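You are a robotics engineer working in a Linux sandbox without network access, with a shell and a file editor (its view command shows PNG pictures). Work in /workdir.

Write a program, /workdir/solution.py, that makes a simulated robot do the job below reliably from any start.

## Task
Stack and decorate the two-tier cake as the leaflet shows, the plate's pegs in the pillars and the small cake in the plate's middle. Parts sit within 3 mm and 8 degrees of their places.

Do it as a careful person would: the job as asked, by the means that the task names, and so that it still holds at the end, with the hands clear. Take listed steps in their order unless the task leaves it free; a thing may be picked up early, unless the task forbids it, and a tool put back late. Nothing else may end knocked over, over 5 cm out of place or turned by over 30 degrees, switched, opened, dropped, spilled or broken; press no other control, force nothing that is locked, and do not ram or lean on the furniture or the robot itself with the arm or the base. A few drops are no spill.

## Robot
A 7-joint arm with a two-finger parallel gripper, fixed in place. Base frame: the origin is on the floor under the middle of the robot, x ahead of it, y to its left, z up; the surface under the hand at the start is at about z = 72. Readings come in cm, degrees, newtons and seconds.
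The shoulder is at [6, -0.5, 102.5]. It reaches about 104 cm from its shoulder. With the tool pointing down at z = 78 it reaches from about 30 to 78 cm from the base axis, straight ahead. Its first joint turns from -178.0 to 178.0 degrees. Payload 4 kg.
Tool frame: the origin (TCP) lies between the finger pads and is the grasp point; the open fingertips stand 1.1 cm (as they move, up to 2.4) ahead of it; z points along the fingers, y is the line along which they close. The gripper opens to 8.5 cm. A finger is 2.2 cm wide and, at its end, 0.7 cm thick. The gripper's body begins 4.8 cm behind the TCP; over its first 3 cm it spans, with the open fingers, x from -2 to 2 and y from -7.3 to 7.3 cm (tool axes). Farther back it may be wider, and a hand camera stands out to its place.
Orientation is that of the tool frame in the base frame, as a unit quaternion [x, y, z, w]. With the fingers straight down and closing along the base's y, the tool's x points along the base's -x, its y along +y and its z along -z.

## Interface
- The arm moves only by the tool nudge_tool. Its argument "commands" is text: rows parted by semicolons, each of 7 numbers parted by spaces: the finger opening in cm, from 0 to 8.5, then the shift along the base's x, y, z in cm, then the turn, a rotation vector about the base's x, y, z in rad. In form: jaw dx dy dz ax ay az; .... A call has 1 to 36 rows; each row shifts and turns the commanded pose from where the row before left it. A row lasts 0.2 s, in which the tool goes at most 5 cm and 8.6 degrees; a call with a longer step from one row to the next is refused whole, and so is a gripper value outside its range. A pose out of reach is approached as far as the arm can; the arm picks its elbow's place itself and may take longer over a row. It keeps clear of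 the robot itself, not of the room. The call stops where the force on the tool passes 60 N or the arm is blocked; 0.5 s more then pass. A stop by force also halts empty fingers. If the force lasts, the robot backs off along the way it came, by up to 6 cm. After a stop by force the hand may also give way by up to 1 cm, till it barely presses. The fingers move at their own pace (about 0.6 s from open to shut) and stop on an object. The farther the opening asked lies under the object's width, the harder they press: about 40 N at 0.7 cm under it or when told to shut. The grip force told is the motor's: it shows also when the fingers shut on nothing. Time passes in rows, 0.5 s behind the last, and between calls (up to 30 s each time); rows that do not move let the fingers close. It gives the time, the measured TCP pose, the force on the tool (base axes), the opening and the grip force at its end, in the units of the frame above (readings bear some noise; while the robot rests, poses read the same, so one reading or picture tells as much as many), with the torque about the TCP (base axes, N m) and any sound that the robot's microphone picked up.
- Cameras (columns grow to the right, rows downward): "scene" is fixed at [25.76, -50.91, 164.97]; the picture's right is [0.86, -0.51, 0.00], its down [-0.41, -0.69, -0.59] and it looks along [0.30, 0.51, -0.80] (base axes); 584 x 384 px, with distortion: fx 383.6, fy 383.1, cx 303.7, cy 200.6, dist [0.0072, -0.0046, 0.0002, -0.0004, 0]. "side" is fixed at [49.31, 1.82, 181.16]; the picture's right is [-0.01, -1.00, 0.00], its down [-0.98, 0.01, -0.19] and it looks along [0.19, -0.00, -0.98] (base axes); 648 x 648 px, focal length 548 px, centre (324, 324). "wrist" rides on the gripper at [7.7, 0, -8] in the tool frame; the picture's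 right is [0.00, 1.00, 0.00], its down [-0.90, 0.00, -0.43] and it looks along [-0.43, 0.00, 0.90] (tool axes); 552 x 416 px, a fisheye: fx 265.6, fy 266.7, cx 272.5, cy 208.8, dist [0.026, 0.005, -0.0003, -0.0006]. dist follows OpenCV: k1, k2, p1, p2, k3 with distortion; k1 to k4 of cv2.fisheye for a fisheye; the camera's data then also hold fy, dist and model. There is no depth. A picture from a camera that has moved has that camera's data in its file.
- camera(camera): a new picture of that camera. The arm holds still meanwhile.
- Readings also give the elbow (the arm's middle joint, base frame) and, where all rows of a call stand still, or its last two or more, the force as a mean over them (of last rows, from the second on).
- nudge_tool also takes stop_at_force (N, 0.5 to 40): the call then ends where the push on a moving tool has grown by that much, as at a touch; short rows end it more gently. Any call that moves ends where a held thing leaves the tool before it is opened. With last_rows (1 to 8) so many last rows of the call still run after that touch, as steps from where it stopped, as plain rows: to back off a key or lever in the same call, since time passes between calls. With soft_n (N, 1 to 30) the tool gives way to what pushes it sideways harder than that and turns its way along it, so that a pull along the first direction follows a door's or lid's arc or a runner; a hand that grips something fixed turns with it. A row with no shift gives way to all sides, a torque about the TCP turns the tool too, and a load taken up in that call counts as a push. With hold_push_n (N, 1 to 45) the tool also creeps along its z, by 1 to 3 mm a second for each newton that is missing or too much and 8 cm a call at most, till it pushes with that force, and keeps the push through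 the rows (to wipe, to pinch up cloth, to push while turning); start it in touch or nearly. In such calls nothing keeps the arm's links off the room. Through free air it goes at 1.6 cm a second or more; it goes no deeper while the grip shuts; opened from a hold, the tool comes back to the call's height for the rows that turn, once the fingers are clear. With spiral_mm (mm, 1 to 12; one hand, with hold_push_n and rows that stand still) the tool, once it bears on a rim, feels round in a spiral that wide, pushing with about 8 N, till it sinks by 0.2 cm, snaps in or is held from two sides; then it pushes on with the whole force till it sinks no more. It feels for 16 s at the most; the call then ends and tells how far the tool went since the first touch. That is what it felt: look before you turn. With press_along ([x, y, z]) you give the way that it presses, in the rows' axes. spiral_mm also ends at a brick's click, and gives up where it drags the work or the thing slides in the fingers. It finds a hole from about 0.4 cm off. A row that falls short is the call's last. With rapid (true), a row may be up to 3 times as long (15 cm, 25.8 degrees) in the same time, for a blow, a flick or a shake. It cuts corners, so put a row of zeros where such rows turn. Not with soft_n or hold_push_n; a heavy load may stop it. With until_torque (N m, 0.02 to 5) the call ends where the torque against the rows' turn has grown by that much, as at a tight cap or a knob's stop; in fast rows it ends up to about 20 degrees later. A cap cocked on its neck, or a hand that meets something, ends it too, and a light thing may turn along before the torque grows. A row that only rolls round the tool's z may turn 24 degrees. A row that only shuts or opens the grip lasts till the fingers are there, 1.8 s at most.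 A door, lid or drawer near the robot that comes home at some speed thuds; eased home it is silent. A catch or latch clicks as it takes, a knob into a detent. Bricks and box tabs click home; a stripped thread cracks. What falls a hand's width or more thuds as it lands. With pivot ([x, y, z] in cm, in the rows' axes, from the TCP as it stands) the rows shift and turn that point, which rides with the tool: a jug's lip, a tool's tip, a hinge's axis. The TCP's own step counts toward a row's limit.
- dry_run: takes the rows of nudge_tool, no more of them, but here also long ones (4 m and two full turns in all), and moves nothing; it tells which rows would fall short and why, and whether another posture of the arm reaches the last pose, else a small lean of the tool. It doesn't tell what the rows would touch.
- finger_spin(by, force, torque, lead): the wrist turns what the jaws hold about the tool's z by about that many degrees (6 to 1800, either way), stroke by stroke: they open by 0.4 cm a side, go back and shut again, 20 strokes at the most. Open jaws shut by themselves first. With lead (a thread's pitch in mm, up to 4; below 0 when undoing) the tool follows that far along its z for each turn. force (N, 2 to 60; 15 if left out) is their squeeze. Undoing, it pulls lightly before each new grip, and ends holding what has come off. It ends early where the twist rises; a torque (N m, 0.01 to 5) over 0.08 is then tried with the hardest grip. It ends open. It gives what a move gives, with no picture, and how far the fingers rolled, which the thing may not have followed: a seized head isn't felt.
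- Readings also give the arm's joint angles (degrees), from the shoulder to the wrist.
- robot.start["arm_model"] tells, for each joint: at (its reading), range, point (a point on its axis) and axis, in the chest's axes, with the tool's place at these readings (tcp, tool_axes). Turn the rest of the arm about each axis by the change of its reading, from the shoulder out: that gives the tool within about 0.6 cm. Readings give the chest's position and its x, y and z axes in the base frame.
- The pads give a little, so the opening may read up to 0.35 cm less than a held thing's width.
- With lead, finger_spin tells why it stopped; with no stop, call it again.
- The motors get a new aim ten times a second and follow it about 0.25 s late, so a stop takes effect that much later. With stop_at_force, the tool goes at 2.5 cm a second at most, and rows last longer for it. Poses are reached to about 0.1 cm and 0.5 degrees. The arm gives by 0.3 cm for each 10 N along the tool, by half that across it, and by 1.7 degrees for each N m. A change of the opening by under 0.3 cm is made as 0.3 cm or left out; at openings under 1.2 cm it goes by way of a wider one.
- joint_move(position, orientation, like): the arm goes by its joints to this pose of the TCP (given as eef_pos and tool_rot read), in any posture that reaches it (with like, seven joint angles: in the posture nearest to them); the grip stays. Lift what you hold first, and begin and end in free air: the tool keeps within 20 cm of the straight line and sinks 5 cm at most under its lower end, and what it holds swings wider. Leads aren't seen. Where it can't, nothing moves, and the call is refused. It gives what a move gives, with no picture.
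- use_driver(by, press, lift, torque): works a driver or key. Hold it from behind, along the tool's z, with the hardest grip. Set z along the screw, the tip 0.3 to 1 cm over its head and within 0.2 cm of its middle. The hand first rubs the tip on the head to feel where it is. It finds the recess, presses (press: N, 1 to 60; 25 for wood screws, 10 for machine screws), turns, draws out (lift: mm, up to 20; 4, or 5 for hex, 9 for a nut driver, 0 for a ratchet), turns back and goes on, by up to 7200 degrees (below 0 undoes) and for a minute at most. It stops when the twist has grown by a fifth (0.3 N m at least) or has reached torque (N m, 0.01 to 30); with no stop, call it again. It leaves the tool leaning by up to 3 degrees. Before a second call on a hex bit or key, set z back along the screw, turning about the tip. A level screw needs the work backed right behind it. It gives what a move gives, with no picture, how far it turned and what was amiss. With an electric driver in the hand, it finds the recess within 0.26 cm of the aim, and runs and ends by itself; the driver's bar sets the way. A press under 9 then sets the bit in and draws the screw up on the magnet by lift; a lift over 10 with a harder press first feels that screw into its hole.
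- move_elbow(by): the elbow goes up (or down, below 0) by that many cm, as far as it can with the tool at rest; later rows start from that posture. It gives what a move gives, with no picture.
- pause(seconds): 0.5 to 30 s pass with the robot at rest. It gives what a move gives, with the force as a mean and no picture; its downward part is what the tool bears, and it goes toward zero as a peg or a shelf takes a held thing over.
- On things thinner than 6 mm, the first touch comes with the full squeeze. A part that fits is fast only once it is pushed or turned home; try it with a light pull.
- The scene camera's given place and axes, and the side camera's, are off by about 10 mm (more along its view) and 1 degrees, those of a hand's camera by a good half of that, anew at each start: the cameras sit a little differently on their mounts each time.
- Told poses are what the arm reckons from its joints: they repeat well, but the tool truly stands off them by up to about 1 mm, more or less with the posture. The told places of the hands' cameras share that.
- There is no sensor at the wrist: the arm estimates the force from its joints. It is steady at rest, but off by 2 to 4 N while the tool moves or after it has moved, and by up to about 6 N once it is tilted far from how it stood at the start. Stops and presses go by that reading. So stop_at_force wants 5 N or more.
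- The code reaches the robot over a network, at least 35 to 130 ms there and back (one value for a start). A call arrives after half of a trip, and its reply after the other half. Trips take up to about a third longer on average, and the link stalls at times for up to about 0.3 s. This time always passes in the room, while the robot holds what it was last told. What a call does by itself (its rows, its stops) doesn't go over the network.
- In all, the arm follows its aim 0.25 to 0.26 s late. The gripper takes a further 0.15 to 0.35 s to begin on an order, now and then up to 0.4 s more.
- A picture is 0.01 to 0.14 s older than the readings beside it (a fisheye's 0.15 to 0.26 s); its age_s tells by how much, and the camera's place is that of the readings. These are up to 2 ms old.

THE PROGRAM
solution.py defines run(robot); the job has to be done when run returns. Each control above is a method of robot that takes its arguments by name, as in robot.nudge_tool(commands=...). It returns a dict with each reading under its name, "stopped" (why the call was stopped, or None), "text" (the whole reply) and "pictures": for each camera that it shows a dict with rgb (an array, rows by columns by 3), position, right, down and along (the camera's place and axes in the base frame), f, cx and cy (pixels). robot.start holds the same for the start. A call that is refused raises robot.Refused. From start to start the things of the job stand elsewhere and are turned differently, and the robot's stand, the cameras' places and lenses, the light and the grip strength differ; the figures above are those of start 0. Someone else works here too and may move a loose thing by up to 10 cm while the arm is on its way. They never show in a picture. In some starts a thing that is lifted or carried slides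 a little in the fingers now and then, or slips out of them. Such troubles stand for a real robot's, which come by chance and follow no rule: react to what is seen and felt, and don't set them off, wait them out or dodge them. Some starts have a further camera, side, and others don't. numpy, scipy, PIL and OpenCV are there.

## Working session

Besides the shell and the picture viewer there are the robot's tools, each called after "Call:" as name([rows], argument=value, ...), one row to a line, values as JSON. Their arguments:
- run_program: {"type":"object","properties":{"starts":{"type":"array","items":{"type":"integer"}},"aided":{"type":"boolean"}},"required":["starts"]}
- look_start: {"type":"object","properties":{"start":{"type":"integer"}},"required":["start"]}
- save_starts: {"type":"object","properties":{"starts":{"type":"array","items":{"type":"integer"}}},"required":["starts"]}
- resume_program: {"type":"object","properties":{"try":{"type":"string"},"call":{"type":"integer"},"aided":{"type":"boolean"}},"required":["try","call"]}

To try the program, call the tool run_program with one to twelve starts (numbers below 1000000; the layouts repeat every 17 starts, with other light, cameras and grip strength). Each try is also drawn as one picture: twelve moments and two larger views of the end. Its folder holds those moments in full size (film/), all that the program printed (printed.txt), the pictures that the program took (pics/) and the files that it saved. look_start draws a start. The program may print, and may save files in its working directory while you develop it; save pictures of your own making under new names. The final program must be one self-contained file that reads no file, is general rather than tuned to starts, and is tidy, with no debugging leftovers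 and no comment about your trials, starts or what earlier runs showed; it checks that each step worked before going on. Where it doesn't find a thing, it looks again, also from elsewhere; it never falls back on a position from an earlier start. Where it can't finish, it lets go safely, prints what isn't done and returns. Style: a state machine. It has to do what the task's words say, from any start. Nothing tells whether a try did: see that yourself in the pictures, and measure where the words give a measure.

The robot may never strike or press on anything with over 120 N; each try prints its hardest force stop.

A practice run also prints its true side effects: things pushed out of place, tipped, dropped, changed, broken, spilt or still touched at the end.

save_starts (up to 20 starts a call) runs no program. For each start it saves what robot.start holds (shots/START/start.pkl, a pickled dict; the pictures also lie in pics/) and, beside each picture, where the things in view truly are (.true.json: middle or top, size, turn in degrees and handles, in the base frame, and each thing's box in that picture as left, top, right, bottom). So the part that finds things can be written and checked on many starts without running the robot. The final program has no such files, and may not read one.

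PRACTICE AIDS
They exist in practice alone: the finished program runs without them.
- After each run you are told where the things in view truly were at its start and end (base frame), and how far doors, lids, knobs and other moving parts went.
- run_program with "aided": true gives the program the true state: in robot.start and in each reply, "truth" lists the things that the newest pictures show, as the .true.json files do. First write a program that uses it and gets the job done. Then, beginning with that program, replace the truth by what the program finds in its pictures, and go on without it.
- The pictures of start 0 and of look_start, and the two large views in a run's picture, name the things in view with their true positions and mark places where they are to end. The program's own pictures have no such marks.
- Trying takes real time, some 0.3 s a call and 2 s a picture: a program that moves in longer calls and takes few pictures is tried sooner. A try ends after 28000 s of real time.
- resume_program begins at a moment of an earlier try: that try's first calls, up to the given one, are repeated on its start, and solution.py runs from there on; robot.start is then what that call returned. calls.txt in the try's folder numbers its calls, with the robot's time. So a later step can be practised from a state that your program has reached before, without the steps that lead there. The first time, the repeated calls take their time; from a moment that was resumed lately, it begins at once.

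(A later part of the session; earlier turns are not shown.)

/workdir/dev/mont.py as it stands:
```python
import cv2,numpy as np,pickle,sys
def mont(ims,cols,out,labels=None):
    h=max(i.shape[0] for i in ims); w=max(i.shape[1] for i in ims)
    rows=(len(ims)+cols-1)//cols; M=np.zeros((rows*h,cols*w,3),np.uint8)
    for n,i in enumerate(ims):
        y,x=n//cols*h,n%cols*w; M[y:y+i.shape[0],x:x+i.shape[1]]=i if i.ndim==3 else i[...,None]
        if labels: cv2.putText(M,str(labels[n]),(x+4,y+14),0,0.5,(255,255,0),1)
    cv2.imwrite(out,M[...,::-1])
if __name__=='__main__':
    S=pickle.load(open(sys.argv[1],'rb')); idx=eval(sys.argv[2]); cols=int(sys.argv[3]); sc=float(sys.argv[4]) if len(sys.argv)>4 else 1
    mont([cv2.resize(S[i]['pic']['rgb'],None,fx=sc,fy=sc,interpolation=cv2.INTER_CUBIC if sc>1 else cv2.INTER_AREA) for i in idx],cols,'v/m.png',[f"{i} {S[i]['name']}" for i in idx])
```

```bash
cd /workdir && cat src/55_search.py src/58_calibration.py src/60_scene.py
```

```text
class Search:
    """Finds parts on the table in a few views; what has been found is blanked out of them."""
    STEP = 0.15

    def __init__(self, views, board):
        self.views, self.board = views, board
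        self.unexplained = [view.open.copy() for view in views]
        self.taken = []

    def blank(self, kind, pose):
        self.taken += kind.solids(pose)
        for view, mask in zip(self.views, self.unexplained):
            for piece in kind.pieces:
                cv2.fillConvexPoly(mask, cv2.convexHull(view.project(pose(piece)).round().astype(np.int32)), 0)

    def evidence(self, colour, points):
        """From 1 where every view shows the colour at a point to -1 where none does; 0 where none sees it."""
        shown, weights = [], []
        for view, mask in zip(self.views, self.unexplained):
            pixels = view.project(points)
            shown.append(sample(view.shading(colour), pixels))
            if colour in (is_pale, is_gold):
                behind = points + (points - view.pose.p) * (points[..., 2:] - BOARD_TOP) / (view.pose.p[2] - points[..., 2:])
                shown[-1] = np.minimum(shown[-1], 1 - 0.4 * ramp(overhang(self.board, behind), 0, 1))
            weights.append((sample(mask, pixels) > 0.99) * norm(points - view.pose.p) ** -4)
        shown, weights = np.array(shown), np.array(weights)
        mean = (shown * weights).sum(0) / (weights.sum(0) + 1e-15)
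        least = np.where(weights > 0.15 * weights.max(0), shown, 1).min(0)
        return np.where(weights.any(0), mean + least - 1, 0).astype(np.float32)

    def _stencil(self, kind, pose, height):
        """Weights that favour the part's colour inside its plan at a height and another colour around it."""
        pieces = [piece for piece in map(pose, kind.pieces) if piece[:, 2].max() > height - 0.5]
        half = int((np.abs(np.vstack(pieces)[:, :2]).max() + 1.2) / self.STEP)
        plan = np.zeros((2 * half + 1,) * 2, np.uint8)
        for piece in pieces:
            corners = 16 * (piece[:, 1::-1] / self.STEP + half)
            cv2.fillConvexPoly(plan, cv2.convexHull(corners.astype(np.int32)), 1, shift=4)
        away = cv2.distanceTransform(1 - plan, cv2.DIST_L2, 3) * self.STEP
        around = (away > 0.15) & (away < 0.9)
        return (plan / plan.sum() - 0.6 * around / around.sum()).astype(np.float32)

    def _on_table(self, kind, tilt, middle, widest):
        """Likely poses of such a part resting so on the board or the table, from the best match down."""
        points = grid(self.board.moved(widest * UP), *(BOARD_HALF + 10), self.STEP)
        evidence = self.evidence(kind.colour, points)
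        if kind.size < 9:
            wide = cv2.morphologyEx(evidence, cv2.MORPH_OPEN, np.ones((int(5 / self.STEP),) * 2, np.uint8))
            evidence -= np.maximum(wide, 0)
        allowed = overhang(self.board, points) < 6
        found = []
        for yaw in np.arange(0, 360, 10) if tilt else np.linspace(0, kind.period, 4 if kind.period else 1, False):
            stencil = self._stencil(kind, kind.resting(middle * UP, yaw, tilt), widest)
            score = np.where(allowed, cv2.filter2D(evidence, -1, stencil, borderType=cv2.BORDER_CONSTANT), -2)
            for _ in range(2):
                best = np.unravel_index(score.argmax(), score.shape)
                place = points[best] + (middle - widest) * UP
                found.append((score[best], kind.resting(place, azimuth_of(self.board.x) + yaw, tilt)))
                cv2.circle(score, (int(best[1]), int(best[0])), int(3 / self.STEP), -2, -1)
        found.sort(key=lambda guess: -guess[0])
        poses = []
        for score, pose in found:
            if score > max(0.35, found[0][0] - 0.45) and len(poses) < 12 and not any(
                    norm(pose.p - other.p) < 2.5 and norm(pose.turn_to(other)) < 0.2 for other in poses):
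                poses.append(pose)
        return poses + [other for pose in poses for other in self._off_board(kind, pose)]

    def _off_board(self, kind, pose):
        """How a part at the board's edge may stand instead: on the table, or tipped over the edge."""
        middle = kind.middle(pose)
        if overhang(self.board, middle) < -1.2:
            return []
        outward = max((sign * axis for axis in (self.board.x, self.board.y) for sign in (1, -1)),
                      key=lambda way: overhang(self.board, middle + way))
        eye = min((view.pose.p for view in self.views), key=lambda eye: norm(eye - middle))
        sight = (middle - eye) / abs(middle[2] - eye[2])
        return [pose.moved(sight * (BOARD_TOP - TABLE_TOP)), pose.turned(spin(np.cross(UP, outward), 10), middle)]

    def _in_holders(self, kind):
        """Poses of such a part in those holders over which its colour shows."""
        poses = []
        for holder in kind.holders:
            pose = self.board * Pose(HOLDER_PLACES[holder] + 0.2 * UP)
            probes = pose(circle(0.85, 7.9, 12) if kind is PILLAR else circle(0.1, 6.0, 4))
            shown = [view.sample(view.shading(kind.colour), probes).mean() for view in nearest_views(self.views, probes[0], 3)]
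            if shown and np.mean(shown) > 0.5:
                poses += [pose * upright((0, 0, 0), yaw) for yaw in range(0, int(kind.period) or 1, 20)]
        return poses

    def find(self, kind):
        """The pose of the most convincing part of this kind that is left, or None."""
        best, best_merit = None, 0.62
        for guess in self._in_holders(kind) + [pose for rest in kind.rests for pose in self._on_table(kind, *rest)]:
            views = nearest_views(self.views, kind.middle(guess), 3)
            if views:
                pose, shares = settle(kind, guess, views)
                rise = abs(kind.middle(pose)[2] - kind.middle(guess)[2])
                merit = (shares.max() + shares.mean()) / 2 - 0.1 * max(rise - 0.3, 0)
                if merit > best_merit and all(solid(kind.middle(pose)) > 0.3 for solid in self.taken):
                    best, best_merit = pose, merit
        if best:
            self.blank(kind, best)
        return best


def nearest_views(views, point, count):
    """The nearest of the views that show a point from above."""
    views = [view for view in views if view.shows(point) and angle_between(view.pose.p - point, UP) < 58]
    return sorted(views, key=lambda view: norm(view.pose.p - point))[:count]


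def settle(kind, guess, views):
    """Fit a part that rests on something."""
    lying = guess.z[2] < 0.8
    leeway = np.array([0.5, 0.5, 0.5, 3, 12 if lying else 3, 5 if lying and kind is HEART else 20])
    return fit(kind, guess, views, leeway, guess.R)


def laid_flat(kind, pose, views):
    """The pose refitted as the part rests on the flat board, where the views agree to that."""
    middle, tilt = kind.middle(pose), angle_between(pose.z, UP)
    for rest, height, _ in kind.rests:
        if abs(tilt - rest) < 6 and abs(middle[2] - BOARD_TOP - height) < 0.45:
            flat = pose.turned(spin(np.cross(UP, pose.z), rest - tilt), middle).moved((BOARD_TOP + height - middle[2]) * UP)
            flat, shares = fit(kind, flat, views, np.array([0.3, 0.3, 0.001, 0.001, 0.001, 5]), reaches=(4, 2.5))
            if shares.mean() > fit(kind, pose, views, np.full(6, 0.001), reaches=(2.5,))[1].mean() - 0.12:
                return flat
    return pose


def overhang(board, points):
    """How far points lie outside the board's edge; below 0 on the board."""
    return (np.abs(board.inverse()(points)[..., :2]) - BOARD_HALF).max(-1)


def find_board(view):
    """The board's rough pose in an overview, or None."""
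    best, merit = None, 0.15
    for yaw in range(-12, 13, 2):
        points = grid(upright((57, -5, BOARD_TOP), yaw), 40, 60, 0.5)
        evidence = (view.shows(points) * (view.sample(view.shading(is_green), points) - 0.3)).astype(np.float32)
        score = cv2.blur(evidence, tuple(int(4 * half + 1) for half in BOARD_HALF[::-1]), borderType=cv2.BORDER_CONSTANT)
        if score.max() > merit:
            best, merit = upright(points[np.unravel_index(score.argmax(), score.shape)], yaw), score.max()
    return best


def fit_board(board, views):
    """Refine the board's pose on its edges."""
    points, outward = [], []
    for axis, sign in itertools.product((0, 1), (-1, 1)):
        for along in np.arange(2 - BOARD_HALF[1 - axis], BOARD_HALF[1 - axis] - 1, 1.0):
            outward.append(sign * np.eye(3)[axis])
            points.append(outward[-1] * BOARD_HALF[axis] + along * np.eye(3)[1 - axis])
    points, outward = np.array(points), np.array(outward)
    slopes = np.column_stack([outward[:, :2], np.cross(points, outward)[:, 2]])
    for reach in (2.5, 1.0, 0.5):
        offsets = np.arange(-reach, reach + 0.01, 0.05)
        rows, misses = [], []
        for view in views:
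            lines = board(points[:, None] + offsets[:, None] * outward[:, None])
            green = view.sample(view.shading(is_green), lines)
            inside = ((board(points) - view.pose.p) * (outward @ board.R.T)).sum(1) > 0
            good = inside & view.shows(lines).all(1) & (green[:, :3].min(1) > 0.8) & (green[:, -3:].max(1) < 0.2)
            rows.append(slopes[good])
            misses.append(green[good].sum(1) * 0.05 - reach)
        rows, misses = np.vstack(rows), np.concatenate(misses)
        if len(rows) > 20:
            x, y, turn = least_squares(lambda c: np.append(rows @ c - misses, 0.1 * c), np.zeros(3),
                                       loss='cauchy', f_scale=0.15 * reach).x
            board = board * upright((x, y, 0), math.degrees(turn))
    return board


def hole_sightings(view, guess):
    """The large cake's top, and its holes (number, pixel), where a view shows their pattern near a guess."""
    dots = dark_dots(view, guess.p, 8.5)
    for centre in dots[norm(dots - guess.p) < 3.3]:
        ring = dots[np.abs(norm(dots - centre) - norm(HOLES[1])) < 0.9] - centre
        if len(ring) >= 2:
            yaw = np.degrees(np.angle(np.exp(4j * np.arctan2(ring[:, 1], ring[:, 0])).sum())) / 4 - 45
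            top = upright(centre, azimuth_of(guess.x) + wrap(yaw - azimuth_of(guess.x), 90))
            apart = norm(top(HOLES)[:, None] - dots)
            return top, [(number, view.project(dots[row.argmin()])) for number, row in enumerate(apart) if row.min() < 1]
    return None, []


def calibrate(camera, views, top):
    """Find how the camera sits on the hand from the large cake's holes in several views; gives the cake's top."""
    sightings = []
    for view in views:
        seen, holes = hole_sightings(view, top)
        if seen:
            top = seen
            numbers, pixels = zip(*holes)
            sightings.append((view, HOLES[list(numbers)], np.array(pixels)))
    if len(sightings) < 5:
        raise Setback('the holes of the large cake are not seen')

    def placed(unknowns):
        camera.correction = Pose(unknowns[:3], Rotation.from_rotvec(unknowns[3:6]).as_matrix())
        return upright(top.p + unknowns[6:9], azimuth_of(top.x) + unknowns[9])

    def misses(unknowns):
        cake, arm_errors = placed(unknowns), unknowns[10:].reshape(-1, 3)
        errors = [(view.project(cake(holes) + error) - pixels).ravel() / 0.15
                  for (view, holes, pixels), error in zip(sightings, arm_errors)]
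        return np.concatenate([*errors, arm_errors.ravel() / 0.04, [(cake.p[2] - BOARD_TOP - LARGE_HEIGHT) / 0.1]])

    rough = least_squares(misses, np.zeros(10 + 3 * len(sightings)))
    fine = least_squares(misses, rough.x, loss='cauchy', f_scale=2.5)
    if np.percentile(np.abs(fine.fun), 85) > 3:
        camera.correction = Pose()
        raise Setback('the views of the large cake do not agree')
    camera.doubt = 0.25
    return placed(fine.x)


def dot_offsets(view, points, within):
    """For level points, how far off each the dark mark next to it is seen; NaN where there is none."""
    middle = points.mean(0)
    dots = dark_dots(view, middle, np.abs(points - middle).max() + within + 2)
    offsets = np.full(points.shape, np.nan)
    for number, point in enumerate(points):
        near = dots[norm(dots - point) < within]
        if len(near) == 1 and view.shows(near[0] + circle(0.7, count=8)).all():
            offsets[number] = near[0] - point
    return offsets


# ---------------------------------------------------------------------- the scene

@dataclass(eq=False)
class Part:
    kind: Kind
    pose: Pose
    placed: bool = False

    @property
    def middle(self):
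        return self.kind.middle(self.pose)

    @property
    def top(self):
        return self.pose([0, 0, self.kind.height])


class Scene:
    """Where things were last seen, and the solids that the arm has to keep off."""
    WANTED = {SMALL: 1, PLATE: 1, ROSE: 1, WREATH: 1, HEART: 1, PILLAR: 4}

    def __init__(self):
        self.board = self.large = self.held = None
        self.parts, self.holders = [], []
        self.furniture = [box(Pose(), (-20, -17, 0), (20, 17, 87))]
        self.unseen = [box(Pose(), (-100, -100, 0), (100, 100, 88))]

    def set_board(self, board):
        """The board lies in the middle of a table, with a bench behind it and a cart at its right."""
        if self.board is None:
            self.furniture += [box(Pose(board.p), *corners) for corners in (
                ((-23, -42, -30), (23, 42, TABLE_TOP - BOARD_TOP)), ((21.5, -60, -30), (80, 60, 16)),
                ((25, -60, -30), (80, 60, 33)), ((30, -60, -30), (80, 60, 44)), ((-40, -90, -30), (40, -44, 19)))]
        self.board = board
        self.holders = [Part(HOLDER, board * Pose(place), True) for place in HOLDER_PLACES]

    def cover(self):
        """Keep the arm over everything that may stand on the table, till it has been seen."""
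        self.unseen = [box(self.board, (-23, -42, -1), (23, 42, 9))]

    def move_tower(self, pose):
        """Put the large cake at a pose, with all that has been placed on it."""
        change = pose * self.large.pose.inverse()
        for part in self.parts:
            if part.placed:
                part.pose = change * part.pose

    def loose(self, kind):
        return [part for part in self.parts if part.kind is kind and not part.placed]

    def placed(self, kind):
        return [part for part in self.parts if part.kind is kind and part.placed]

    def holes(self):
        return self.large.pose(HOLES + LARGE_HEIGHT * UP)

    def is_free(self, hole):
        return not any(norm(level(part.pose.p - hole)) < 1.5 for part in self.placed(ROSE) + self.placed(PILLAR))

    def floor_under(self, point):
        return BOARD_TOP if overhang(self.board, point) < 1 else TABLE_TOP

    def room(self):
        board = [box(self.board, (*-BOARD_HALF, -1), (*BOARD_HALF, 0))] if self.board else []
        return self.furniture + board

    def things(self, *without):
        parts = [part for part in self.parts + self.holders if part is not self.held and part not in without]
        return self.unseen + [solid for part in parts for solid in part.kind.solids(part.pose)]

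    def solids(self, *without):
        return self.room() + self.things(*without)


class Eyes:
    """Moves the wrist camera about, measures things and keeps the scene up to date."""

    def __init__(self, arm, scene):
        self.arm, self.scene, self.camera = arm, scene, Camera(arm)
        self.surveys = 0

    def look(self):
        return self.camera.look()

    def look_from(self, poses, costs):
        """Take a picture from the best of some tool poses."""
        tracks, solids = [[pose] for pose in poses], self.scene.solids()
        self.arm.travel_to_best(tracks, costs + self.arm.rate(tracks, solids, self.arm.balls(), 1.5, 3), solids)
        return self.look()

    def look_like(self, target, distance, azimuth, lean, sight):
        """Take a picture from about a given viewpoint."""
        changes = np.array(list(itertools.product((0, 3, 6), (0, 15, -15, 30, -30, 50, -50), (0, 10, -10, 20, -20))))
        poses = [viewpoint(target, distance + far, azimuth + turn, lean + tip, sight) for far, turn, tip in changes]
        return self.look_from(poses, np.abs(changes) @ [1 / 4, 1 / 30, 1 / 20])

    def look_at(self, target, distance, side=UP, off=0.0, ignore=()):
        """Take a picture of a point, unobstructed, from off degrees beside the direction side."""
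        options = np.array(list(itertools.product((0, 4, 9), range(-150, 181, 30), (-20, 0, 14, 28, 42))))
        poses = [viewpoint(target, distance + far, azimuth, lean, 14) for far, azimuth, lean in options]
        sights = np.array([pose(CAMERA_SEAT) - target for pose in poses])
        lines = target + np.linspace(0.15, 1, 12)[:, None] * sights[:, None]
        hidden = clearance(self.scene.things(*ignore), lines, 1.0) < 0
        astray = np.abs(np.degrees(np.arccos(np.clip(unit(sights) @ unit(side), -1, 1))) - off)
        turns = np.array([norm(self.arm.pose.turn_to(pose)) for pose in poses])
        steep = unit(sights)[:, 2] > 0.68
        return self.look_from(poses, options[:, 0] / 8 + astray / 15 + turns / 6 + 3 * hidden + 3 * ~steep)

    def survey(self):
        """Look over the whole table and find the board, the large cake and all loose parts."""
        scene = self.scene
        views = [] if scene.board else [self._find_board()]
        scene.cover()
        aside = (0, 5, -5)[self.surveys % 3]
        self.surveys += 1
        for ahead, left in ((6, 25), (-9, 25), (-9, 0), (6, 0), (6, -25), (-9, -25)):
            views.append(self.look_like(scene.board((ahead + aside / 2, left + aside, 0)), 30, 3 * aside, 12, 12))
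        if scene.large is None:
            self._calibrate(views)
        scene.set_board(fit_board(scene.board, views[-6:]))
        self._find_parts(views[-6:])
        scene.unseen = []

    def _find_board(self):
        for azimuth, height in ((0, 112), (20, 116), (-20, 116)):
            self.arm.travel([Pose((48, -4, height), axes(heading(azimuth, 72), heading(azimuth)))], self.scene.solids())
            view = self.look()
            board = find_board(view)
            if board:
                self.scene.set_board(fit_board(board, [view]))
                return view
        raise Setback('the board is not seen')

    def _calibrate(self, views):
        guess = self.scene.board.moved(LARGE_HEIGHT * UP)
        tops = [hole_sightings(view, guess.moved(ahead * guess.x + left * guess.y))[0] for view in views[-4:-2]
                for ahead, left in itertools.product((0, -4.5, 4.5, -9, 9), (0, -4.5, 4.5, -9, 9))]
        top = next((top for top in tops if top), None)
        if top is None:
            raise Setback('the large cake is not seen')
        close = [self.look_like(top.p, distance, azimuth_of(top.p) + azimuth, lean, sight)
                 for distance, azimuth, lean, sight in ((20, 0, 10, 12), (16, 75, 0, 5), (18, 75, 40, 10),
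                                                        (18, 0, 40, 10), (18, -75, 40, 10), (16, -75, 0, 5))]
        top = calibrate(self.camera, close + nearest_views(views, top.p, 7), top)
        self.scene.large = Part(LARGE, top.moved(-LARGE_HEIGHT * UP), True)
        self.scene.parts.append(self.scene.large)

    def _find_parts(self, views):
        scene, search = self.scene, Search(views, self.scene.board)
        self._find_tower(search)
        scene.parts = [part for part in scene.parts if part.placed]
        for part in scene.parts:
            search.blank(part.kind, part.pose)
        for kind, count in scene.WANTED.items():
            if kind is PILLAR:
                for holder in scene.holders:
                    search.blank(HOLDER, holder.pose)
            for _ in range(count - len(scene.placed(kind))):
                pose = search.find(kind)
                if pose:
                    scene.parts.append(Part(kind, pose))

    def _find_tower(self, search):
        """Follow the large cake if it no longer stands where it stood."""
        large = self.scene.large
        views = nearest_views(search.views, large.middle, 4)
        pose, shares = fit(LARGE, large.pose, views, np.array([0.5, 0.5, 0.1, 0.1, 0.1, 0.1]))
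        if shares.mean() < 0.4:
            pose = Search(search.views, search.board).find(LARGE)
            if pose is None:
                raise Setback('the large cake is not seen')
        if norm(level(pose.p - large.pose.p)) > 0.3:
            guess = large.pose.moved(level(pose.p - large.pose.p) + LARGE_HEIGHT * UP)
            top = next(filter(None, (hole_sightings(view, guess)[0] for view in views)), guess)
            self.scene.move_tower(top.moved(-LARGE_HEIGHT * UP))

    def refit(self, part, views, least=0.6):
        """Fit a resting part in views; False, and nothing changed, if one of them does not confirm it."""
        pose, shares = settle(part.kind, part.pose, views)
        confirmed = shares.mean() > least and shares.min() > least - 0.15
        if confirmed:
            part.pose = laid_flat(part.kind, pose, views)
        return confirmed

    def locate(self, part):
        """Measure a loose part and its neighbours from close by; gives the views."""
        distance = 13 + 0.6 * part.kind.size
        first = self.look_at(part.middle, distance, off=10, ignore=[part])
        views = [first, self.look_at(part.middle, distance, first.pose.p - part.middle, 35, [part])]
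        if not self.refit(part, views):
            raise Setback(f'the {part.kind.name} is not where it was')
        for other in self.scene.parts:
            if other is not part and not other.placed and norm(other.middle - part.middle) < 11:
                self.refit(other, views)
        return views

    def follow_holes(self, view):
        """Correct the large cake's place by the open holes that a view shows; False if it shows none."""
        scene = self.scene
        holes = np.array([hole for hole in scene.holes() if scene.is_free(hole)])
        offsets = dot_offsets(view, holes, 0.6)
        seen = ~np.isnan(offsets[:, 0])
        if seen.any():
            scene.move_tower(scene.large.pose.moved(np.median(offsets[seen], axis=0)))
        return bool(seen.any())

    def show_over_board(self, tools, points):
        """Tracks that show points (tool frame) against bare board, for tool orientations, with their costs."""
        scene = self.scene
        spots = grid(scene.board, *(BOARD_HALF - 5), 4).reshape(-1, 3)
        sight = unit(points.mean(0) - CAMERA_SEAT)
        poses = [Pose(spot + tool.R @ (sight * height / (tool.R @ sight)[2] - points.mean(0)), tool.R)
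                 for tool in tools for spot in spots for height in (7, 12) if (tool.R @ sight)[2] < -0.4]
        eyes = np.array([pose(CAMERA_SEAT) for pose in poses])[:, None]
        rays = np.array([pose(points) for pose in poses]) - eyes
        ground = eyes + rays * (BOARD_TOP - eyes[..., 2:]) / np.minimum(rays[..., 2:], -0.1)
        lines = ground[:, :, None] + np.linspace(0, 0.45, 6)[:, None] * (eyes - ground)[:, :, None]
        bare = np.minimum(clearance(scene.things(), lines, 0.0), -overhang(scene.board, ground))
        return poses, 4 * np.clip(1 - bare / 2, 0, 1).mean(1) + norm(np.array([pose.p for pose in poses]) - self.arm.pose.p) / 30
```

```bash
cd /workdir && cat src/70_pincher.py src/90_job.py dev/hooks.py dev/spy.py dev/build.sh dev/lg.sh dev/rp.py; ls src dev; ls
```

```text
# ---------------------------------------------------------------------- handling: parts that are pinched

@dataclass
class Grip:
    """A way to pinch a part across its axis; the camera is on the side of the part's top."""
    height: float           # where on the axis
    slant: float            # degrees by which the fingers point down the axis
    width: float
    cost: float = 0.0
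    aside: float = 0.0      # how far the pinched spot lies from the pads' middle, towards the camera

    def pose(self, turn):
        R = axes(heading(turn, self.slant), heading(turn, self.slant - 90))
        return Pose(self.height * UP - R @ [self.aside, 0, fingertip(self.width) - 1.1], R)

    def bite(self, pose):
        """How far inside the pads' rim the pinched spot lies, with the tool at a pose in the part's frame."""
        x, _, z = pose.inverse()(self.height * UP)
        return min(fingertip(self.width) - z, PAD_HALF_WIDTH - abs(x))


GRIPS = {
    PILLAR: [Grip(4.8, 0, 1.76, 0.1), Grip(5.5, 0, 1.76, 0.1), Grip(4.1, 0, 1.76, 0.5), Grip(5.4, -7, 1.76, 0.4),
             Grip(4.8, 15, 1.76), Grip(4.6, 30, 1.76)] + [Grip(7.4, slant, 2.3, 1.2) for slant in (-10, 0, 30, 60, 90)],
    ROSE: [Grip(3.4, slant, 3.57, abs(slant - 100) / 50) for slant in (15, 30, 50, 70, 90, 100, 110)],
    WREATH: [Grip(0.8, slant, 5.6, (90 - slant) / 40, -(90 - slant) / 60) for slant in (90, 80, 70, 60)],
    HEART: [Grip(6.25, slant, 4.2, abs(slant) / 100, float(np.clip((slant + 6) / 30, -0.55, 0.55)))
            for slant in (-18, -6, 5, 15, 30, 50)] + [Grip(2.2, slant, 1.6, 1.5) for slant in (-25, -6, 15)],
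}
PRESS = {PILLAR: 0.8, ROSE: 0.8, WREATH: 0.3, HEART: 0.4}


def raised(tool, gaps, normal, floor):
    """The tool slid in the plane between its fingers till they stand above a floor at these openings."""
    balls = np.vstack([finger_balls(gap) for gap in gaps])
    lowest = (tool(balls[:, :3]) @ normal - balls[:, 3]).min()
    way = normal - tool.y * (tool.y @ normal)
    return tool.moved(way * max(floor - lowest, 0) / max(way @ normal, 0.2))


def backed(tool, distance):
    return tool.moved(-distance * tool.z)


@dataclass
class Pick:
    """A planned pick: the grip, the tool in the part's frame and the opening to come with."""
    grip: Grip
    pose: Pose
    opening: float
    cost: float


class Pincher:
    """Takes and places the rose, the pillars, the wreath and the heart."""
    APPROACH = 7.0

    def __init__(self, arm, scene, eyes):
        self.arm, self.scene, self.eyes = arm, scene, eyes
        self.hold = self.grip = None    # the held part in the tool's frame, and how it is pinched

    def _tool_for(self, part, pick):
        tool = part.pose * pick.pose
        floor = self.scene.floor_under(tool([0, 0, fingertip(pick.grip.width)]))
        return raised(tool, [pick.grip.width, pick.opening], UP, floor + 0.12)

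    def _seat_costs(self, hold, width, seats, part):
        """The tracks (hover, seat, retreat) that put a part held so at each seat, and their costs."""
        tools = [seat * hold.inverse() for seat in seats]
        tracks = [[tool.moved(4 * UP - 2 * level(tool.z)), tool, backed(tool, 2.5), backed(tool, 6)] for tool in tools]
        return tracks, self.arm.rate(tracks, self.scene.solids(part), hand_balls(width + 1.2), 0.05, 0.6)

    def plan(self, part, seats):
        """The best pick of a part after which one of the seats can be reached (any pick if seats is None)."""
        kind, picks = part.kind, []
        turns = azimuth_of(-UP @ part.pose.R) + np.arange(0, 360, 10)
        if kind is WREATH:
            turns = range(18, 360, 36)
        elif kind is HEART:
            turns = (90, -90) if part.pose.z[2] > 0.8 else turns[:1]
        for grip in GRIPS[kind]:
            pose, placing = grip.pose(0), 0.0
            if seats:
                pose = raised(pose, [grip.width], UP, 0.3 if kind is WREATH else SPIGOT + 0.4)
                hold = (upright((0, 0, 0), turns[0]) * pose).inverse()
                placing = self._seat_costs(hold, grip.width, seats, part)[1].min()
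            picks += [Pick(grip, upright((0, 0, 0), turn) * pose, grip.width + slack, grip.cost + placing + 0.4 * (slack < 1))
                      for turn in turns for slack in (1.5, 0.8)
                      if np.isfinite(placing) and (part.pose.R @ heading(turn, grip.slant))[2] < 0.1]
        best = None
        for opening in {pick.opening for pick in picks}:
            group = [pick for pick in picks if pick.opening == opening]
            tools = [self._tool_for(part, pick) for pick in group]
            bites = np.array([pick.grip.bite(part.pose.inverse() * tool) for pick, tool in zip(group, tools)])
            tracks = [[backed(tool, self.APPROACH), backed(tool, 2), tool, tool.moved(4 * UP)] for tool in tools]
            costs = self.arm.rate(tracks, self.scene.things(part), hand_balls(opening), -0.5 if kind is PILLAR else 0, 0.7)
            costs += [pick.cost + 3 * abs(tool.y[2]) for pick, tool in zip(group, tools)] + 4 * np.maximum(0.8 - bites, 0) ** 2
            costs[(bites < 0.1) | (hand_clearance(self.scene.room(), tools, hand_balls(opening)) < 0.05)] = np.inf
            for index in cheapest(costs, 1):
                if best is None or costs[index] < best.cost:
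                    best = group[index]
                    best.cost = costs[index]
        return best

    def take(self, part, seats):
        """Pick a part up and measure how it sits between the fingers."""
        arm, scene, eyes = self.arm, self.scene, self.eyes
        views = eyes.locate(part)
        pick = self.plan(part, seats) or self.plan(part, None)
        if pick is None:
            raise Setback(f'the {part.kind.name} cannot be reached')
        arm.set_jaw(pick.opening)
        tool = self._tool_for(part, pick)
        arm.travel([backed(tool, self.APPROACH), tool, tool.moved(4 * UP)], scene.solids())
        if not eyes.refit(part, views + [eyes.look()]):
            raise Setback(f'the {part.kind.name} has moved')
        tool = self._tool_for(part, pick)
        arm.line(backed(tool, 3.5), 10)
        if arm.feel(tool, 2.5, 9) and not arm.is_at(tool, 0.3, 2):
            raise Setback(f'the fingers met something beside the {part.kind.name}')
        arm.trim(tool)
        if not arm.pinch(pick.grip.width, PRESS[part.kind]):
            raise Setback(f'the fingers missed the {part.kind.name}')
        self.grip, self.hold, scene.held = pick.grip, arm.pose.inverse() * part.pose, part
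        arm.line(tool.moved(3 * UP), 4)
        arm.line(tool.moved(6 * UP), 10)
        self.measure_hold()

    def measure_hold(self):
        """Show the held part against the bare board and fit it there."""
        arm, part = self.arm, self.scene.held
        arm.load = part.kind.balls(self.hold)
        level_with = [Pose(R=spin(UP, turn) @ arm.pose.R) for turn in (0, 60, -60)]
        if arm.pose.z[2] > -0.5:
            level_with = [Pose(R=axes(heading(azimuth, 70), heading(azimuth))) for azimuth in (0, 60, -60)]
        points = self.hold(np.vstack([circle(radius, z, 4) for radius, *ends in part.kind.drums for z in ends]))
        poses, costs = self.eyes.show_over_board(level_with, points)
        view = self.eyes.look_from(poses, costs + [norm(arm.pose.turn_to(pose)) for pose in poses])
        if not self._fit_hold(view, 0.55):
            raise Setback(f'the {part.kind.name} is not seen between the fingers')

    def _fit_hold(self, view, least):
        part, arm = self.scene.held, self.arm
        if arm.gap < self.grip.width - 0.9:
            return False
        leeway = np.array([0.4, 0.08, 0.4, 5 if part.kind is HEART else 1, 10, 2])
        pose, shares = fit(part.kind, view.tool * self.hold, [view], leeway, view.tool.R, (14, 9, 5, 3, 2.5))
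        if shares[0] > least:
            self.hold = view.tool.inverse() * pose
            arm.load = part.kind.balls(self.hold)
        return shares[0] > least

    def put(self, base, seats):
        """Put the held part at the easiest of the seats on a cake and let go; False if none can be reached."""
        arm, scene, eyes, part = self.arm, self.scene, self.eyes, self.scene.held
        tracks, costs = self._seat_costs(self.hold, self.grip.width, seats, part)
        if not cheapest(costs, 1):
            return False
        local = base.pose.inverse() * seats[arm.travel_to_best(tracks, costs, scene.solids())]
        view = eyes.look()
        eyes.follow_holes(view)
        seat = base.pose * local
        tool = seat * self.hold.inverse()
        entry = tool.moved((0.5 if part.kind is WREATH else SPIGOT + 0.5) * UP)
        arm.line(entry.moved(UP), 8)
        arm.line(entry, 4)
        arm.trim(entry)
        eyes.look()
        if arm.feel(tool.moved(0.1 * UP)) and not arm.is_at(tool, 0.35, 2):
            arm.line(entry.moved(UP), 4)
            raise Setback(f'the {part.kind.name} does not go in')
        eyes.look()
        self._let_go()
        part.pose, part.placed = seat, True
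        eyes.look()
        return True

    def _let_go(self):
        arm = self.arm
        arm.set_jaw(self.grip.width + 1.2)
        self.scene.held, arm.load = None, np.zeros((0, 4))
        arm.rest()
        arm.line(backed(arm.pose, 2.5), 4)
        arm.line(backed(arm.pose, 3.5), 10)


# ---------------------------------------------------------------------- the job

def turned_seats(place, yaws):
    return [upright(place, yaw) for yaw in yaws]


class Job:
    """The state machine: each state does its work and gives the next state, or None at the end."""

    def __init__(self, robot):
        self.arm, self.scene = Arm(robot), Scene()
        self.eyes = Eyes(self.arm, self.scene)
        self.pincher = Pincher(self.arm, self.scene, self.eyes)

    def run(self):
        self.eyes.survey()
        scene, pincher = self.scene, self.pincher
        seats = turned_seats(scene.holes()[0] - SPIGOT * UP, range(0, 360, 15))
        pincher.take(scene.loose(ROSE)[0], seats)
        pincher.put(scene.large, turned_seats(scene.holes()[0] - SPIGOT * UP, range(0, 360, 15)))
        for _ in range(4):
            hole = max((hole for hole in scene.holes()[1:] if scene.is_free(hole)), key=norm)
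            seats = turned_seats(hole - SPIGOT * UP, range(0, 360, 15))
            plans = [(pincher.plan(part, seats), part) for part in scene.loose(PILLAR)]
            part = min(plans, key=lambda entry: entry[0].cost if entry[0] else 99)[1]
            pincher.take(part, seats)
            pincher.put(scene.large, seats)


def run(robot):
    Job(robot).run()


# ---- development hooks
_TN = {'pillar': 'cake pillar', 'heart': 'heart topper', 'rose': 'sugar rose', 'wreath': 'sugar wreath', 'small cake': 'small iced cake', 'separator plate': 'separator plate', 'large cake': 'large iced cake'}
_SPY = [None]
def _err(kind, pose):
    T = [t for t in (_SPY[0].truth or []) if t['name'] == _TN.get(kind.name)]
    m = kind.middle(pose); s = f'at {m} tilt {angle_between(pose.z, UP):.0f}'
    if T:
        t = min(T, key=lambda t: norm(t['centre'] - m)); s += f" err {m - t['centre']} true tilt {t['tilt']} yaw {t['yaw']}"
    return s
def _hook(cls, name, after=None, before=None):
    if not hasattr(cls, name): return
    f = getattr(cls, name)
    def g(self, *a, **k):
        if before: before(self, *a, **k)
        r = f(self, *a, **k)
        if after: after(self, r, *a, **k)
        return r
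    setattr(cls, name, g)
_fit = fit; _QUIET = [0]; _FITS = []
def fit(kind, guess, views, *a, **k):
    pose, shares = _fit(kind, guess, views, *a, **k)
    if not _QUIET[0] and kind is not HOLDER:
        log(f'@   fit {kind.name} pics {[getattr(v, "n", None) for v in views]} shares {shares} moved {kind.middle(pose) - kind.middle(guess)} turn {np.degrees(norm(guess.turn_to(pose))):.1f}', _err(kind, pose))
        _SPY[0].notes.append(('fit', kind.name, [v.n for v in views], (guess.p, guess.R), (pose.p, pose.R), shares))
    return pose, shares
_laid_flat = laid_flat
def laid_flat(kind, pose, views):
    _QUIET[0] += 1; p = _laid_flat(kind, pose, views); _QUIET[0] -= 1; log('@     flat' if p is not pose else '@     NOT flat', _err(kind, p)); return p
_dot_offsets = dot_offsets
def dot_offsets(view, points, within):
    o = _dot_offsets(view, points, within); log(f'@   dots pic {view.n} z {points[0][2]:.1f}', str(o[:, :2].round(2).tolist()).replace('[nan, nan]', '-')); return o
_calibrate = calibrate
def calibrate(camera, views, top):
    t = _calibrate(camera, views, top); c = camera.correction
    _SPY[0].notes.append(('cal', c.p, c.R)); log('@ calibrated', c.p, np.degrees(Pose().turn_to(c)), _err(LARGE, t.moved(-LARGE_HEIGHT * UP)), 'yaw %.1f z %.2f' % (azimuth_of(t.x), t.p[2])); return t
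_hook(Camera, 'look', after=lambda s, v: setattr(v, 'n', _SPY[0].npic - 1))
_hook(Search, 'find', before=lambda s, k: _QUIET.__setitem__(0, 1), after=lambda s, r, k: (_QUIET.__setitem__(0, 0), log('@   found', k.name, r and _err(k, r))))
_hook(Pincher, 'take', before=lambda s, p, *a: log('@ take', p.kind.name, p.middle))
_hook(Pincher, 'plan', after=lambda s, r, p, seats: log('@   plan', p.kind.name, p.middle, bool(seats), r and (r.grip.height, r.grip.slant, r.opening, round(r.cost, 2))))
_hook(Pincher, 'put', before=lambda s, *a: log('@ put'))
_hook(Arm, 'pinch', after=lambda s, r, *a: log('@   pinch', r, s.gap, s.squeeze))
_hook(Arm, 'feel', after=lambda s, r, goal, *a, **k: log('@   feel', r, 'off', s.pose.p - goal.p, s.force, s.stopped))
_setback = Setback.__init__
Setback.__init__ = lambda s, *a: (_setback(s, *a), log('@ SETBACK', *a))[0]


# ---- development recorder
import pickle as _pickle, traceback as _traceback, time as _time, builtins as _builtins
np.set_printoptions(precision=2, suppress=True, linewidth=200)
_LOG = []
def log(*a):
    _LOG.append(' '.join(str(x) for x in a))
def print(*a):
    log('PRINT', *a); _builtins.print(*a)
def _pack(reply):
    r = {k: v for k, v in reply.items() if k not in ('text', 'pictures')}
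    r['pictures'] = {n: {**p, 'rgb': cv2.imencode('.png', p['rgb'])[1]} for n, p in (reply.get('pictures') or {}).items()}
    return r
class _Spy:
    def __init__(s, robot):
        s._r = robot; s.start = robot.start; s.Refused = robot.Refused
        s.trace = [('start', {}, _pack(robot.start))]; s.truth = robot.start.get('truth'); s.npic = 0; s.notes = []
    def __getattr__(s, name):
        def call(**kw):
            try:
                reply = getattr(s._r, name)(**kw)
            except s.Refused as e:
                s.trace.append((name, kw, str(e))); log(f'  #{len(s.trace)-1} {name} REFUSED {e}'); raise
            s.trace.append((name, kw, _pack(reply)))
            n = len(s.trace) - 1
            if name == 'camera':
                s.truth = reply.get('truth'); log(f'  #{n} camera {s.npic}'); s.npic += 1
            elif name != 'pause':
                log(f'  #{n} {name[:5]} t={reply["t"]} p={reply["eef_pos"]} gap={reply["finger_gap"]}/{reply["gripper_force"]} F={reply["contact_force"]}', reply['stopped'] or '')
            return reply
        return call
_run = run
def run(robot):
    spy = _SPY[0] = _Spy(robot); t0 = _time.process_time()
    try:
        _run(spy)
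    except Exception:
        log(_traceback.format_exc()); _builtins.print(_traceback.format_exc()[-600:])
    finally:
        log('cpu', _time.process_time() - t0, 'calls', len(spy.trace), 'pics', spy.npic)
        open('log.txt', 'w').write('\n'.join(_LOG) + '\n')
        _pickle.dump(spy.trace, open('trace.pkl', 'wb')); _pickle.dump(spy.notes, open('notes.pkl', 'wb'))
#!/bin/sh
cd /workdir && cat src/*.py dev/spy.py dev/hooks.py "$@" > solution.py && python3 -m py_compile solution.py && wc -l solution.py
#!/bin/sh
# usage: lg.sh run [from-pattern] [lines]
sed -n "/${2:-calibrated}/,\$p" /workdir/runs/$1/log.txt | grep -v '^  #\|found\|^    \|^  File' | sed 's/np.float64//; s/the commanded pose.*//; s/true tilt/T/' | cut -c2-190 | head -${3:-200}
import sys,time; sys.path.insert(0,'/workdir/dev')
from ds import *
L=lib(); globals().update({k:v for k,v in L.items() if not k.startswith('__')})
KINDS={k.name:k for k in (PILLAR,HEART,ROSE,WREATH,SMALL,PLATE,LARGE,HOLDER)}
def replay(run):
    d=sorted(glob.glob(f'/workdir/runs/{run}'))[0]
    cam,V=views(L,tr.shots(tr.load(d+'/trace.pkl'))); N=pickle.load(open(d+'/notes.pkl','rb'))
    for n in N:
        if n[0]=='cal': cam.correction=Pose(n[1],n[2]); cam.doubt=0.25
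    for i,v in enumerate(V): v.n=i
    return V,N
def fits(run,which,size=220,zoom=2,cols=4,guess=False):
    V,N=replay(run); ims=[]; lab=[]
    for n in N:
        if n[0]=='fit':
            for k,sh in zip(n[2],n[5]):
                if which(n[1],k):
                    ims.append(overlay(L,V[k],KINDS[n[1]],Pose(*n[3 if guess else 4]),size,zoom,(0,0,255) if n[1] in('rose','wreath') else (255,0,0))); lab.append(f'{k} {n[1]} {sh:.2f}')
    mont(ims,cols,'/workdir/v/m.png',lab)
if __name__=='__main__':
    fits(sys.argv[1],eval('lambda name,k:'+sys.argv[2]),*[eval(a) for a in sys.argv[3:]])
dev:
build.sh
cache0.pkl
cache1.pkl
cache10.pkl
cache11.pkl
cache12.pkl
cache13.pkl
cache14.pkl
cache15.pkl
cache16.pkl
cache2.pkl
cache3.pkl
cache4.pkl
cache5.pkl
cache6.pkl
cache7.pkl
cache8.pkl
cache9.pkl
cal.pkl
cal2.pkl
cam.py
collect.py
ds.py
e1.py
hooks.py
lay.py
lg.sh
lib0.py
mont.py
rp.py
spy.py
t1.py
t_cal.py
t_cal2.py
t_fit.py
t_heart.py
t_kin.py
t_plan.py
t_search.py
t_shape.py
tr.py
truth17.pkl
world0.pkl
world1.pkl
world10.pkl
world11.pkl
world12.pkl
world13.pkl
world14.pkl
world15.pkl
world16.pkl
world2.pkl
world3.pkl
world4.pkl
world5.pkl
world6.pkl
world7.pkl
world8.pkl
world9.pkl

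src:
10_geometry.py
20_arm.py
30_camera.py
40_parts.py
50_sight.py
55_search.py
58_calibration.py
60_scene.py
70_pincher.py
90_job.py
__pycache__
dev
pics
runs
shots
solution.py
src
start0
v
```

```bash
cd /workdir && cat dev/ds.py dev/tr.py dev/t_plan.py; ls runs runs/027* ; ls start0 start0/pics; cat start0/pics/000_scene.true.json 2>/dev/null | head -c 3000; ls shots | head -30
```

```text
import sys,glob,pickle,os; sys.path.insert(0,'/workdir/dev')
import numpy as np, cv2
import tr
from mont import mont
np.set_printoptions(precision=2, suppress=True, linewidth=200)
RUNS=sorted(glob.glob('/workdir/runs/02[45]_start*'),key=lambda r:int(r.split('start')[1])%17)
def lib(extra=()):
    import types; m=types.ModuleType('sol'); sys.modules['sol']=m; ns=m.__dict__
    for f in sorted(glob.glob('/workdir/src/*.py')): exec(compile(open(f).read(),f,'exec'),ns)
    return ns
def data(i):
    f=f'/workdir/dev/cache{i}.pkl'
    if not os.path.exists(f): pickle.dump(tr.shots(tr.load(RUNS[i]+'/trace.pkl')),open(f,'wb'))
    return pickle.load(open(f,'rb'))
def views(L,S,cam=None):
    cam=cam or L['Camera'](None); out=[]
    for s in S:
        st=s['state']; v=L['View'](s['pic'],L['Pose'](st['eef_pos'],L['Rotation'].from_quat(st['tool_rot']).as_matrix()),st['finger_gap'],cam)
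        v.name=s['name']; v.truth=s['truth']; v.raw=s['pic']['rgb']; out.append(v)
    return cam,out
def truth(V,name):
    return [x for x in (V.truth or []) if x['name']==name]
def calviews(L,i):
    cam,V=views(L,data(i)); x=pickle.load(open('/workdir/dev/cal2.pkl','rb'))[i]
    cam.correction=L['Pose'](x[:3],L['Rotation'].from_rotvec(x[3:6]).as_matrix()); cam.doubt=0.25
    return cam,V
def nearest_truth(v,name):
    t=truth(v,name); a=v.tool(np.array([7.7,0,-8])); d=v.tool.R@np.array([-np.sin(.244),0,np.cos(.244)])
    return min(t,key=lambda x:np.linalg.norm(np.cross(x['centre']-a,d))) if t else None
def gridded(im,step,every=1.0):
    im=np.ascontiguousarray(np.clip(im,0,255).astype(np.uint8)); h,w=im.shape[:2]
    for k in np.arange(-20,21):
        for ax,n in((0,h),(1,w)):
            p=int(round((n-1)/2+k*every/step))
            if 0<=p<n:
                if ax==0: im[p,::4]=(255,0,0) if k==0 else (0,0,255)
                else: im[::4,p]=(255,0,0) if k==0 else (0,0,255)
    return im
KN={'cake pillar':'PILLAR','heart topper':'HEART','sugar rose':'ROSE','sugar wreath':'WREATH','small iced cake':'SMALL','separator plate':'PLATE','large iced cake':'LARGE'}
def truepose(L,t):
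    R=L['spin']([0,0,1],t['yaw'])@L['spin']([1,0,0],t['tilt'])
    if t['name']=='heart topper' and t['tilt']>45: R=L['spin']([0,0,1],t['yaw'])@L['spin']([1,0,0],t['tilt'])
    return L['Pose'](np.array(t['centre'])-R[:,2]*t['size'][2]/2,R)
def overlay(L,v,kind,pose,size=200,zoom=2,col=(255,0,0),base=None):
    u=v.project(kind.middle(pose)); M=np.array([[zoom,0,size*zoom/2-zoom*u[0]],[0,zoom,size*zoom/2-zoom*u[1]]])
    im=cv2.warpAffine(np.clip(v.rgb,0,255).astype(np.uint8),M,(int(size*zoom),int(size*zoom)),flags=cv2.INTER_CUBIC)
    for p in v.project(pose(L['outline'](v,kind.pieces,pose)[0]))@M[:,:2].T+M[:,2]: cv2.circle(im,tuple(int(round(x*16)) for x in p),14,col,-1,cv2.LINE_AA,4)
    return im
import pickle,cv2,numpy as np,glob,sys
def load(run):
    f=glob.glob(f'/workdir/runs/{run}*/trace.pkl') if not str(run).endswith('pkl') else [run]
    T=pickle.load(open(sorted(f)[0],'rb'))
    for n,k,r in T:
        if isinstance(r,dict):
            for p in r['pictures'].values(): p['rgb']=cv2.imdecode(p['rgb'],cv2.IMREAD_UNCHANGED)
    return T
def shots(T):
    out=[]; last=None
    for i,(n,k,r) in enumerate(T):
        if not isinstance(r,dict): continue
        if 'eef_pos' in r: last=r
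        if n=='camera' and 'wrist' in r['pictures']: out.append(dict(call=i,name=k.get('name',''),pic=r['pictures']['wrist'],state=last,truth=r.get('truth')))
    return out
if __name__=='__main__':
    from mont import mont
    S=shots(load(sys.argv[1])); idx=[i for i in eval(sys.argv[2]) if i<len(S)]; cols=int(sys.argv[3]); sc=float(sys.argv[4]) if len(sys.argv)>4 else 1
    mont([cv2.resize(S[i]['pic']['rgb'],None,fx=sc,fy=sc,interpolation=cv2.INTER_CUBIC if sc>1 else cv2.INTER_AREA) for i in idx],cols,'/workdir/v/m.png',[f"{i} {S[i]['name']}" for i in idx])
import sys,time; sys.path.insert(0,'/workdir/dev')
from ds import *
L=lib(); globals().update({k:v for k,v in L.items() if not k.startswith('__')})
class R: pass
def world(i):
    f=f'/workdir/dev/world{i}.pkl'
    if not os.path.exists(f):
        cam,V=calviews(L,i); W=[v for v in V if v.name=='survey']; b=fit_board(find_board(V[0]),W); out=[]
        seen=set()
        for v in V:
            if v.name in KN:
                t=nearest_truth(v,v.name); key=(t['name'],tuple(np.round(t['centre'])))
                if key in seen or (t['name']!='cake pillar' and t['name'] in [s[0] for s in seen]): continue
                seen.add(key); k=L[KN[t['name']]]; vs=[w for w in V if w.name==v.name and nearest_truth(w,w.name)['centre']==t['centre']]
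                gs=[truepose(L,t)]+([truepose(L,{**t,'yaw':t['yaw']+180})] if t['tilt']>45 else [])
                p,sh=max((settle(k,g,vs) for g in gs),key=lambda r:r[1].mean()); out.append((KN[t['name']],p.p,p.R))
        t=[t for v in V for t in truth(v,'large iced cake')][-1]
        st=tr.load(RUNS[i]+'/trace.pkl')[0][2]; st['pictures']={}
        pickle.dump((st,(b.p,b.R),t,out),open(f,'wb'))
    st,b,t,out=pickle.load(open(f,'rb')); r=R(); r.start=st
    job=Job(r); s=job.scene; s.set_board(Pose(*b)); s.unseen=[]
    s.large=Part(LARGE,upright([*t['centre'][:2],73],t['yaw']),True); s.parts=[s.large]+[Part(L[k],Pose(p,Rm)) for k,p,Rm in out]
    return job
def show(p): return 'NONE' if p is None else f'[g{p.grip.height} a{p.grip.slant} o{p.opening:.1f} c{p.cost:.1f}]'
if __name__=='__main__':
  for i in eval(sys.argv[1]):
    job=world(i); s=job.scene; P=job.pincher; t0=time.time(); out=f'{i} yaw {azimuth_of(s.large.pose.x):.0f} '
    ys=range(0,360,15); r=s.loose(ROSE)[0]; seats=turned_seats(s.holes()[0]-2*UP,ys); out+='rose'+show(P.plan(r,seats)); r.pose,r.placed=seats[0],True
    for _ in range(len(s.loose(PILLAR))):
        hole=max((h for h in s.holes()[1:] if s.is_free(h)),key=norm); seats=turned_seats(hole-2*UP,ys)
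        pl,part=min([(P.plan(p,seats),p) for p in s.loose(PILLAR)],key=lambda e:e[0].cost if e[0] else 99)
        out+=' '+show(pl); part.pose,part.placed=seats[0],True
    c=s.large.pose.p
    for k,z in((PLATE,12.72),(SMALL,14.22)): p=s.loose(k)[0]; p.pose,p.placed=Pose(c+z*UP),True
    w=s.loose(WREATH)[0]; seats=turned_seats(c+19.52*UP,ys); out+=' wr'+show(P.plan(w,seats)); w.pose,w.placed=seats[0],True
    h=s.loose(HEART)[0]; a=azimuth_of(s.large.pose.x)
    out+=' heart'+show(P.plan(h,turned_seats(c+17.52*UP,a+np.array([90,270]))))+show(P.plan(h,turned_seats(c+17.52*UP,a+np.array([0,180]))))
    print(out,'%.0fs'%(time.time()-t0),flush=True)
runs:
002_start14
003_start14
004_start14
005_start14
006_start2
007_start10
008_start10
009_start10
010_start10
011_start10
012_start10
013_start2
014_start2
014_start5
015_start14
016_start14
017_start10
017_start4
018_start10
018_start4
019_start10
019_start14
020_start10
020_start14
021_start10
021_start14
021_start5
022_start0
023_start0
024_start17
024_start18
024_start19
024_start20
024_start21
024_start22
024_start23
024_start24
024_start25
025_start10
025_start26
025_start28
025_start29
025_start30
025_start31
025_start32
025_start33
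026_start3
026_start4
027_start3
027_start4

runs/027_start3:
calls.txt
film
film.png
log.txt
notes.pkl
pics
printed.txt
solution.py
trace.pkl

runs/027_start4:
calls.txt
film
film.png
log.txt
notes.pkl
pics
printed.txt
solution.py
trace.pkl
start0:
pics

start0/pics:
000_scene.json
000_scene.png
000_side.json
000_side.png
000_wrist.json
000_wrist.png
0
1
10
11
12
13
14
15
16
2
3
4
5
6
7
8
9
```

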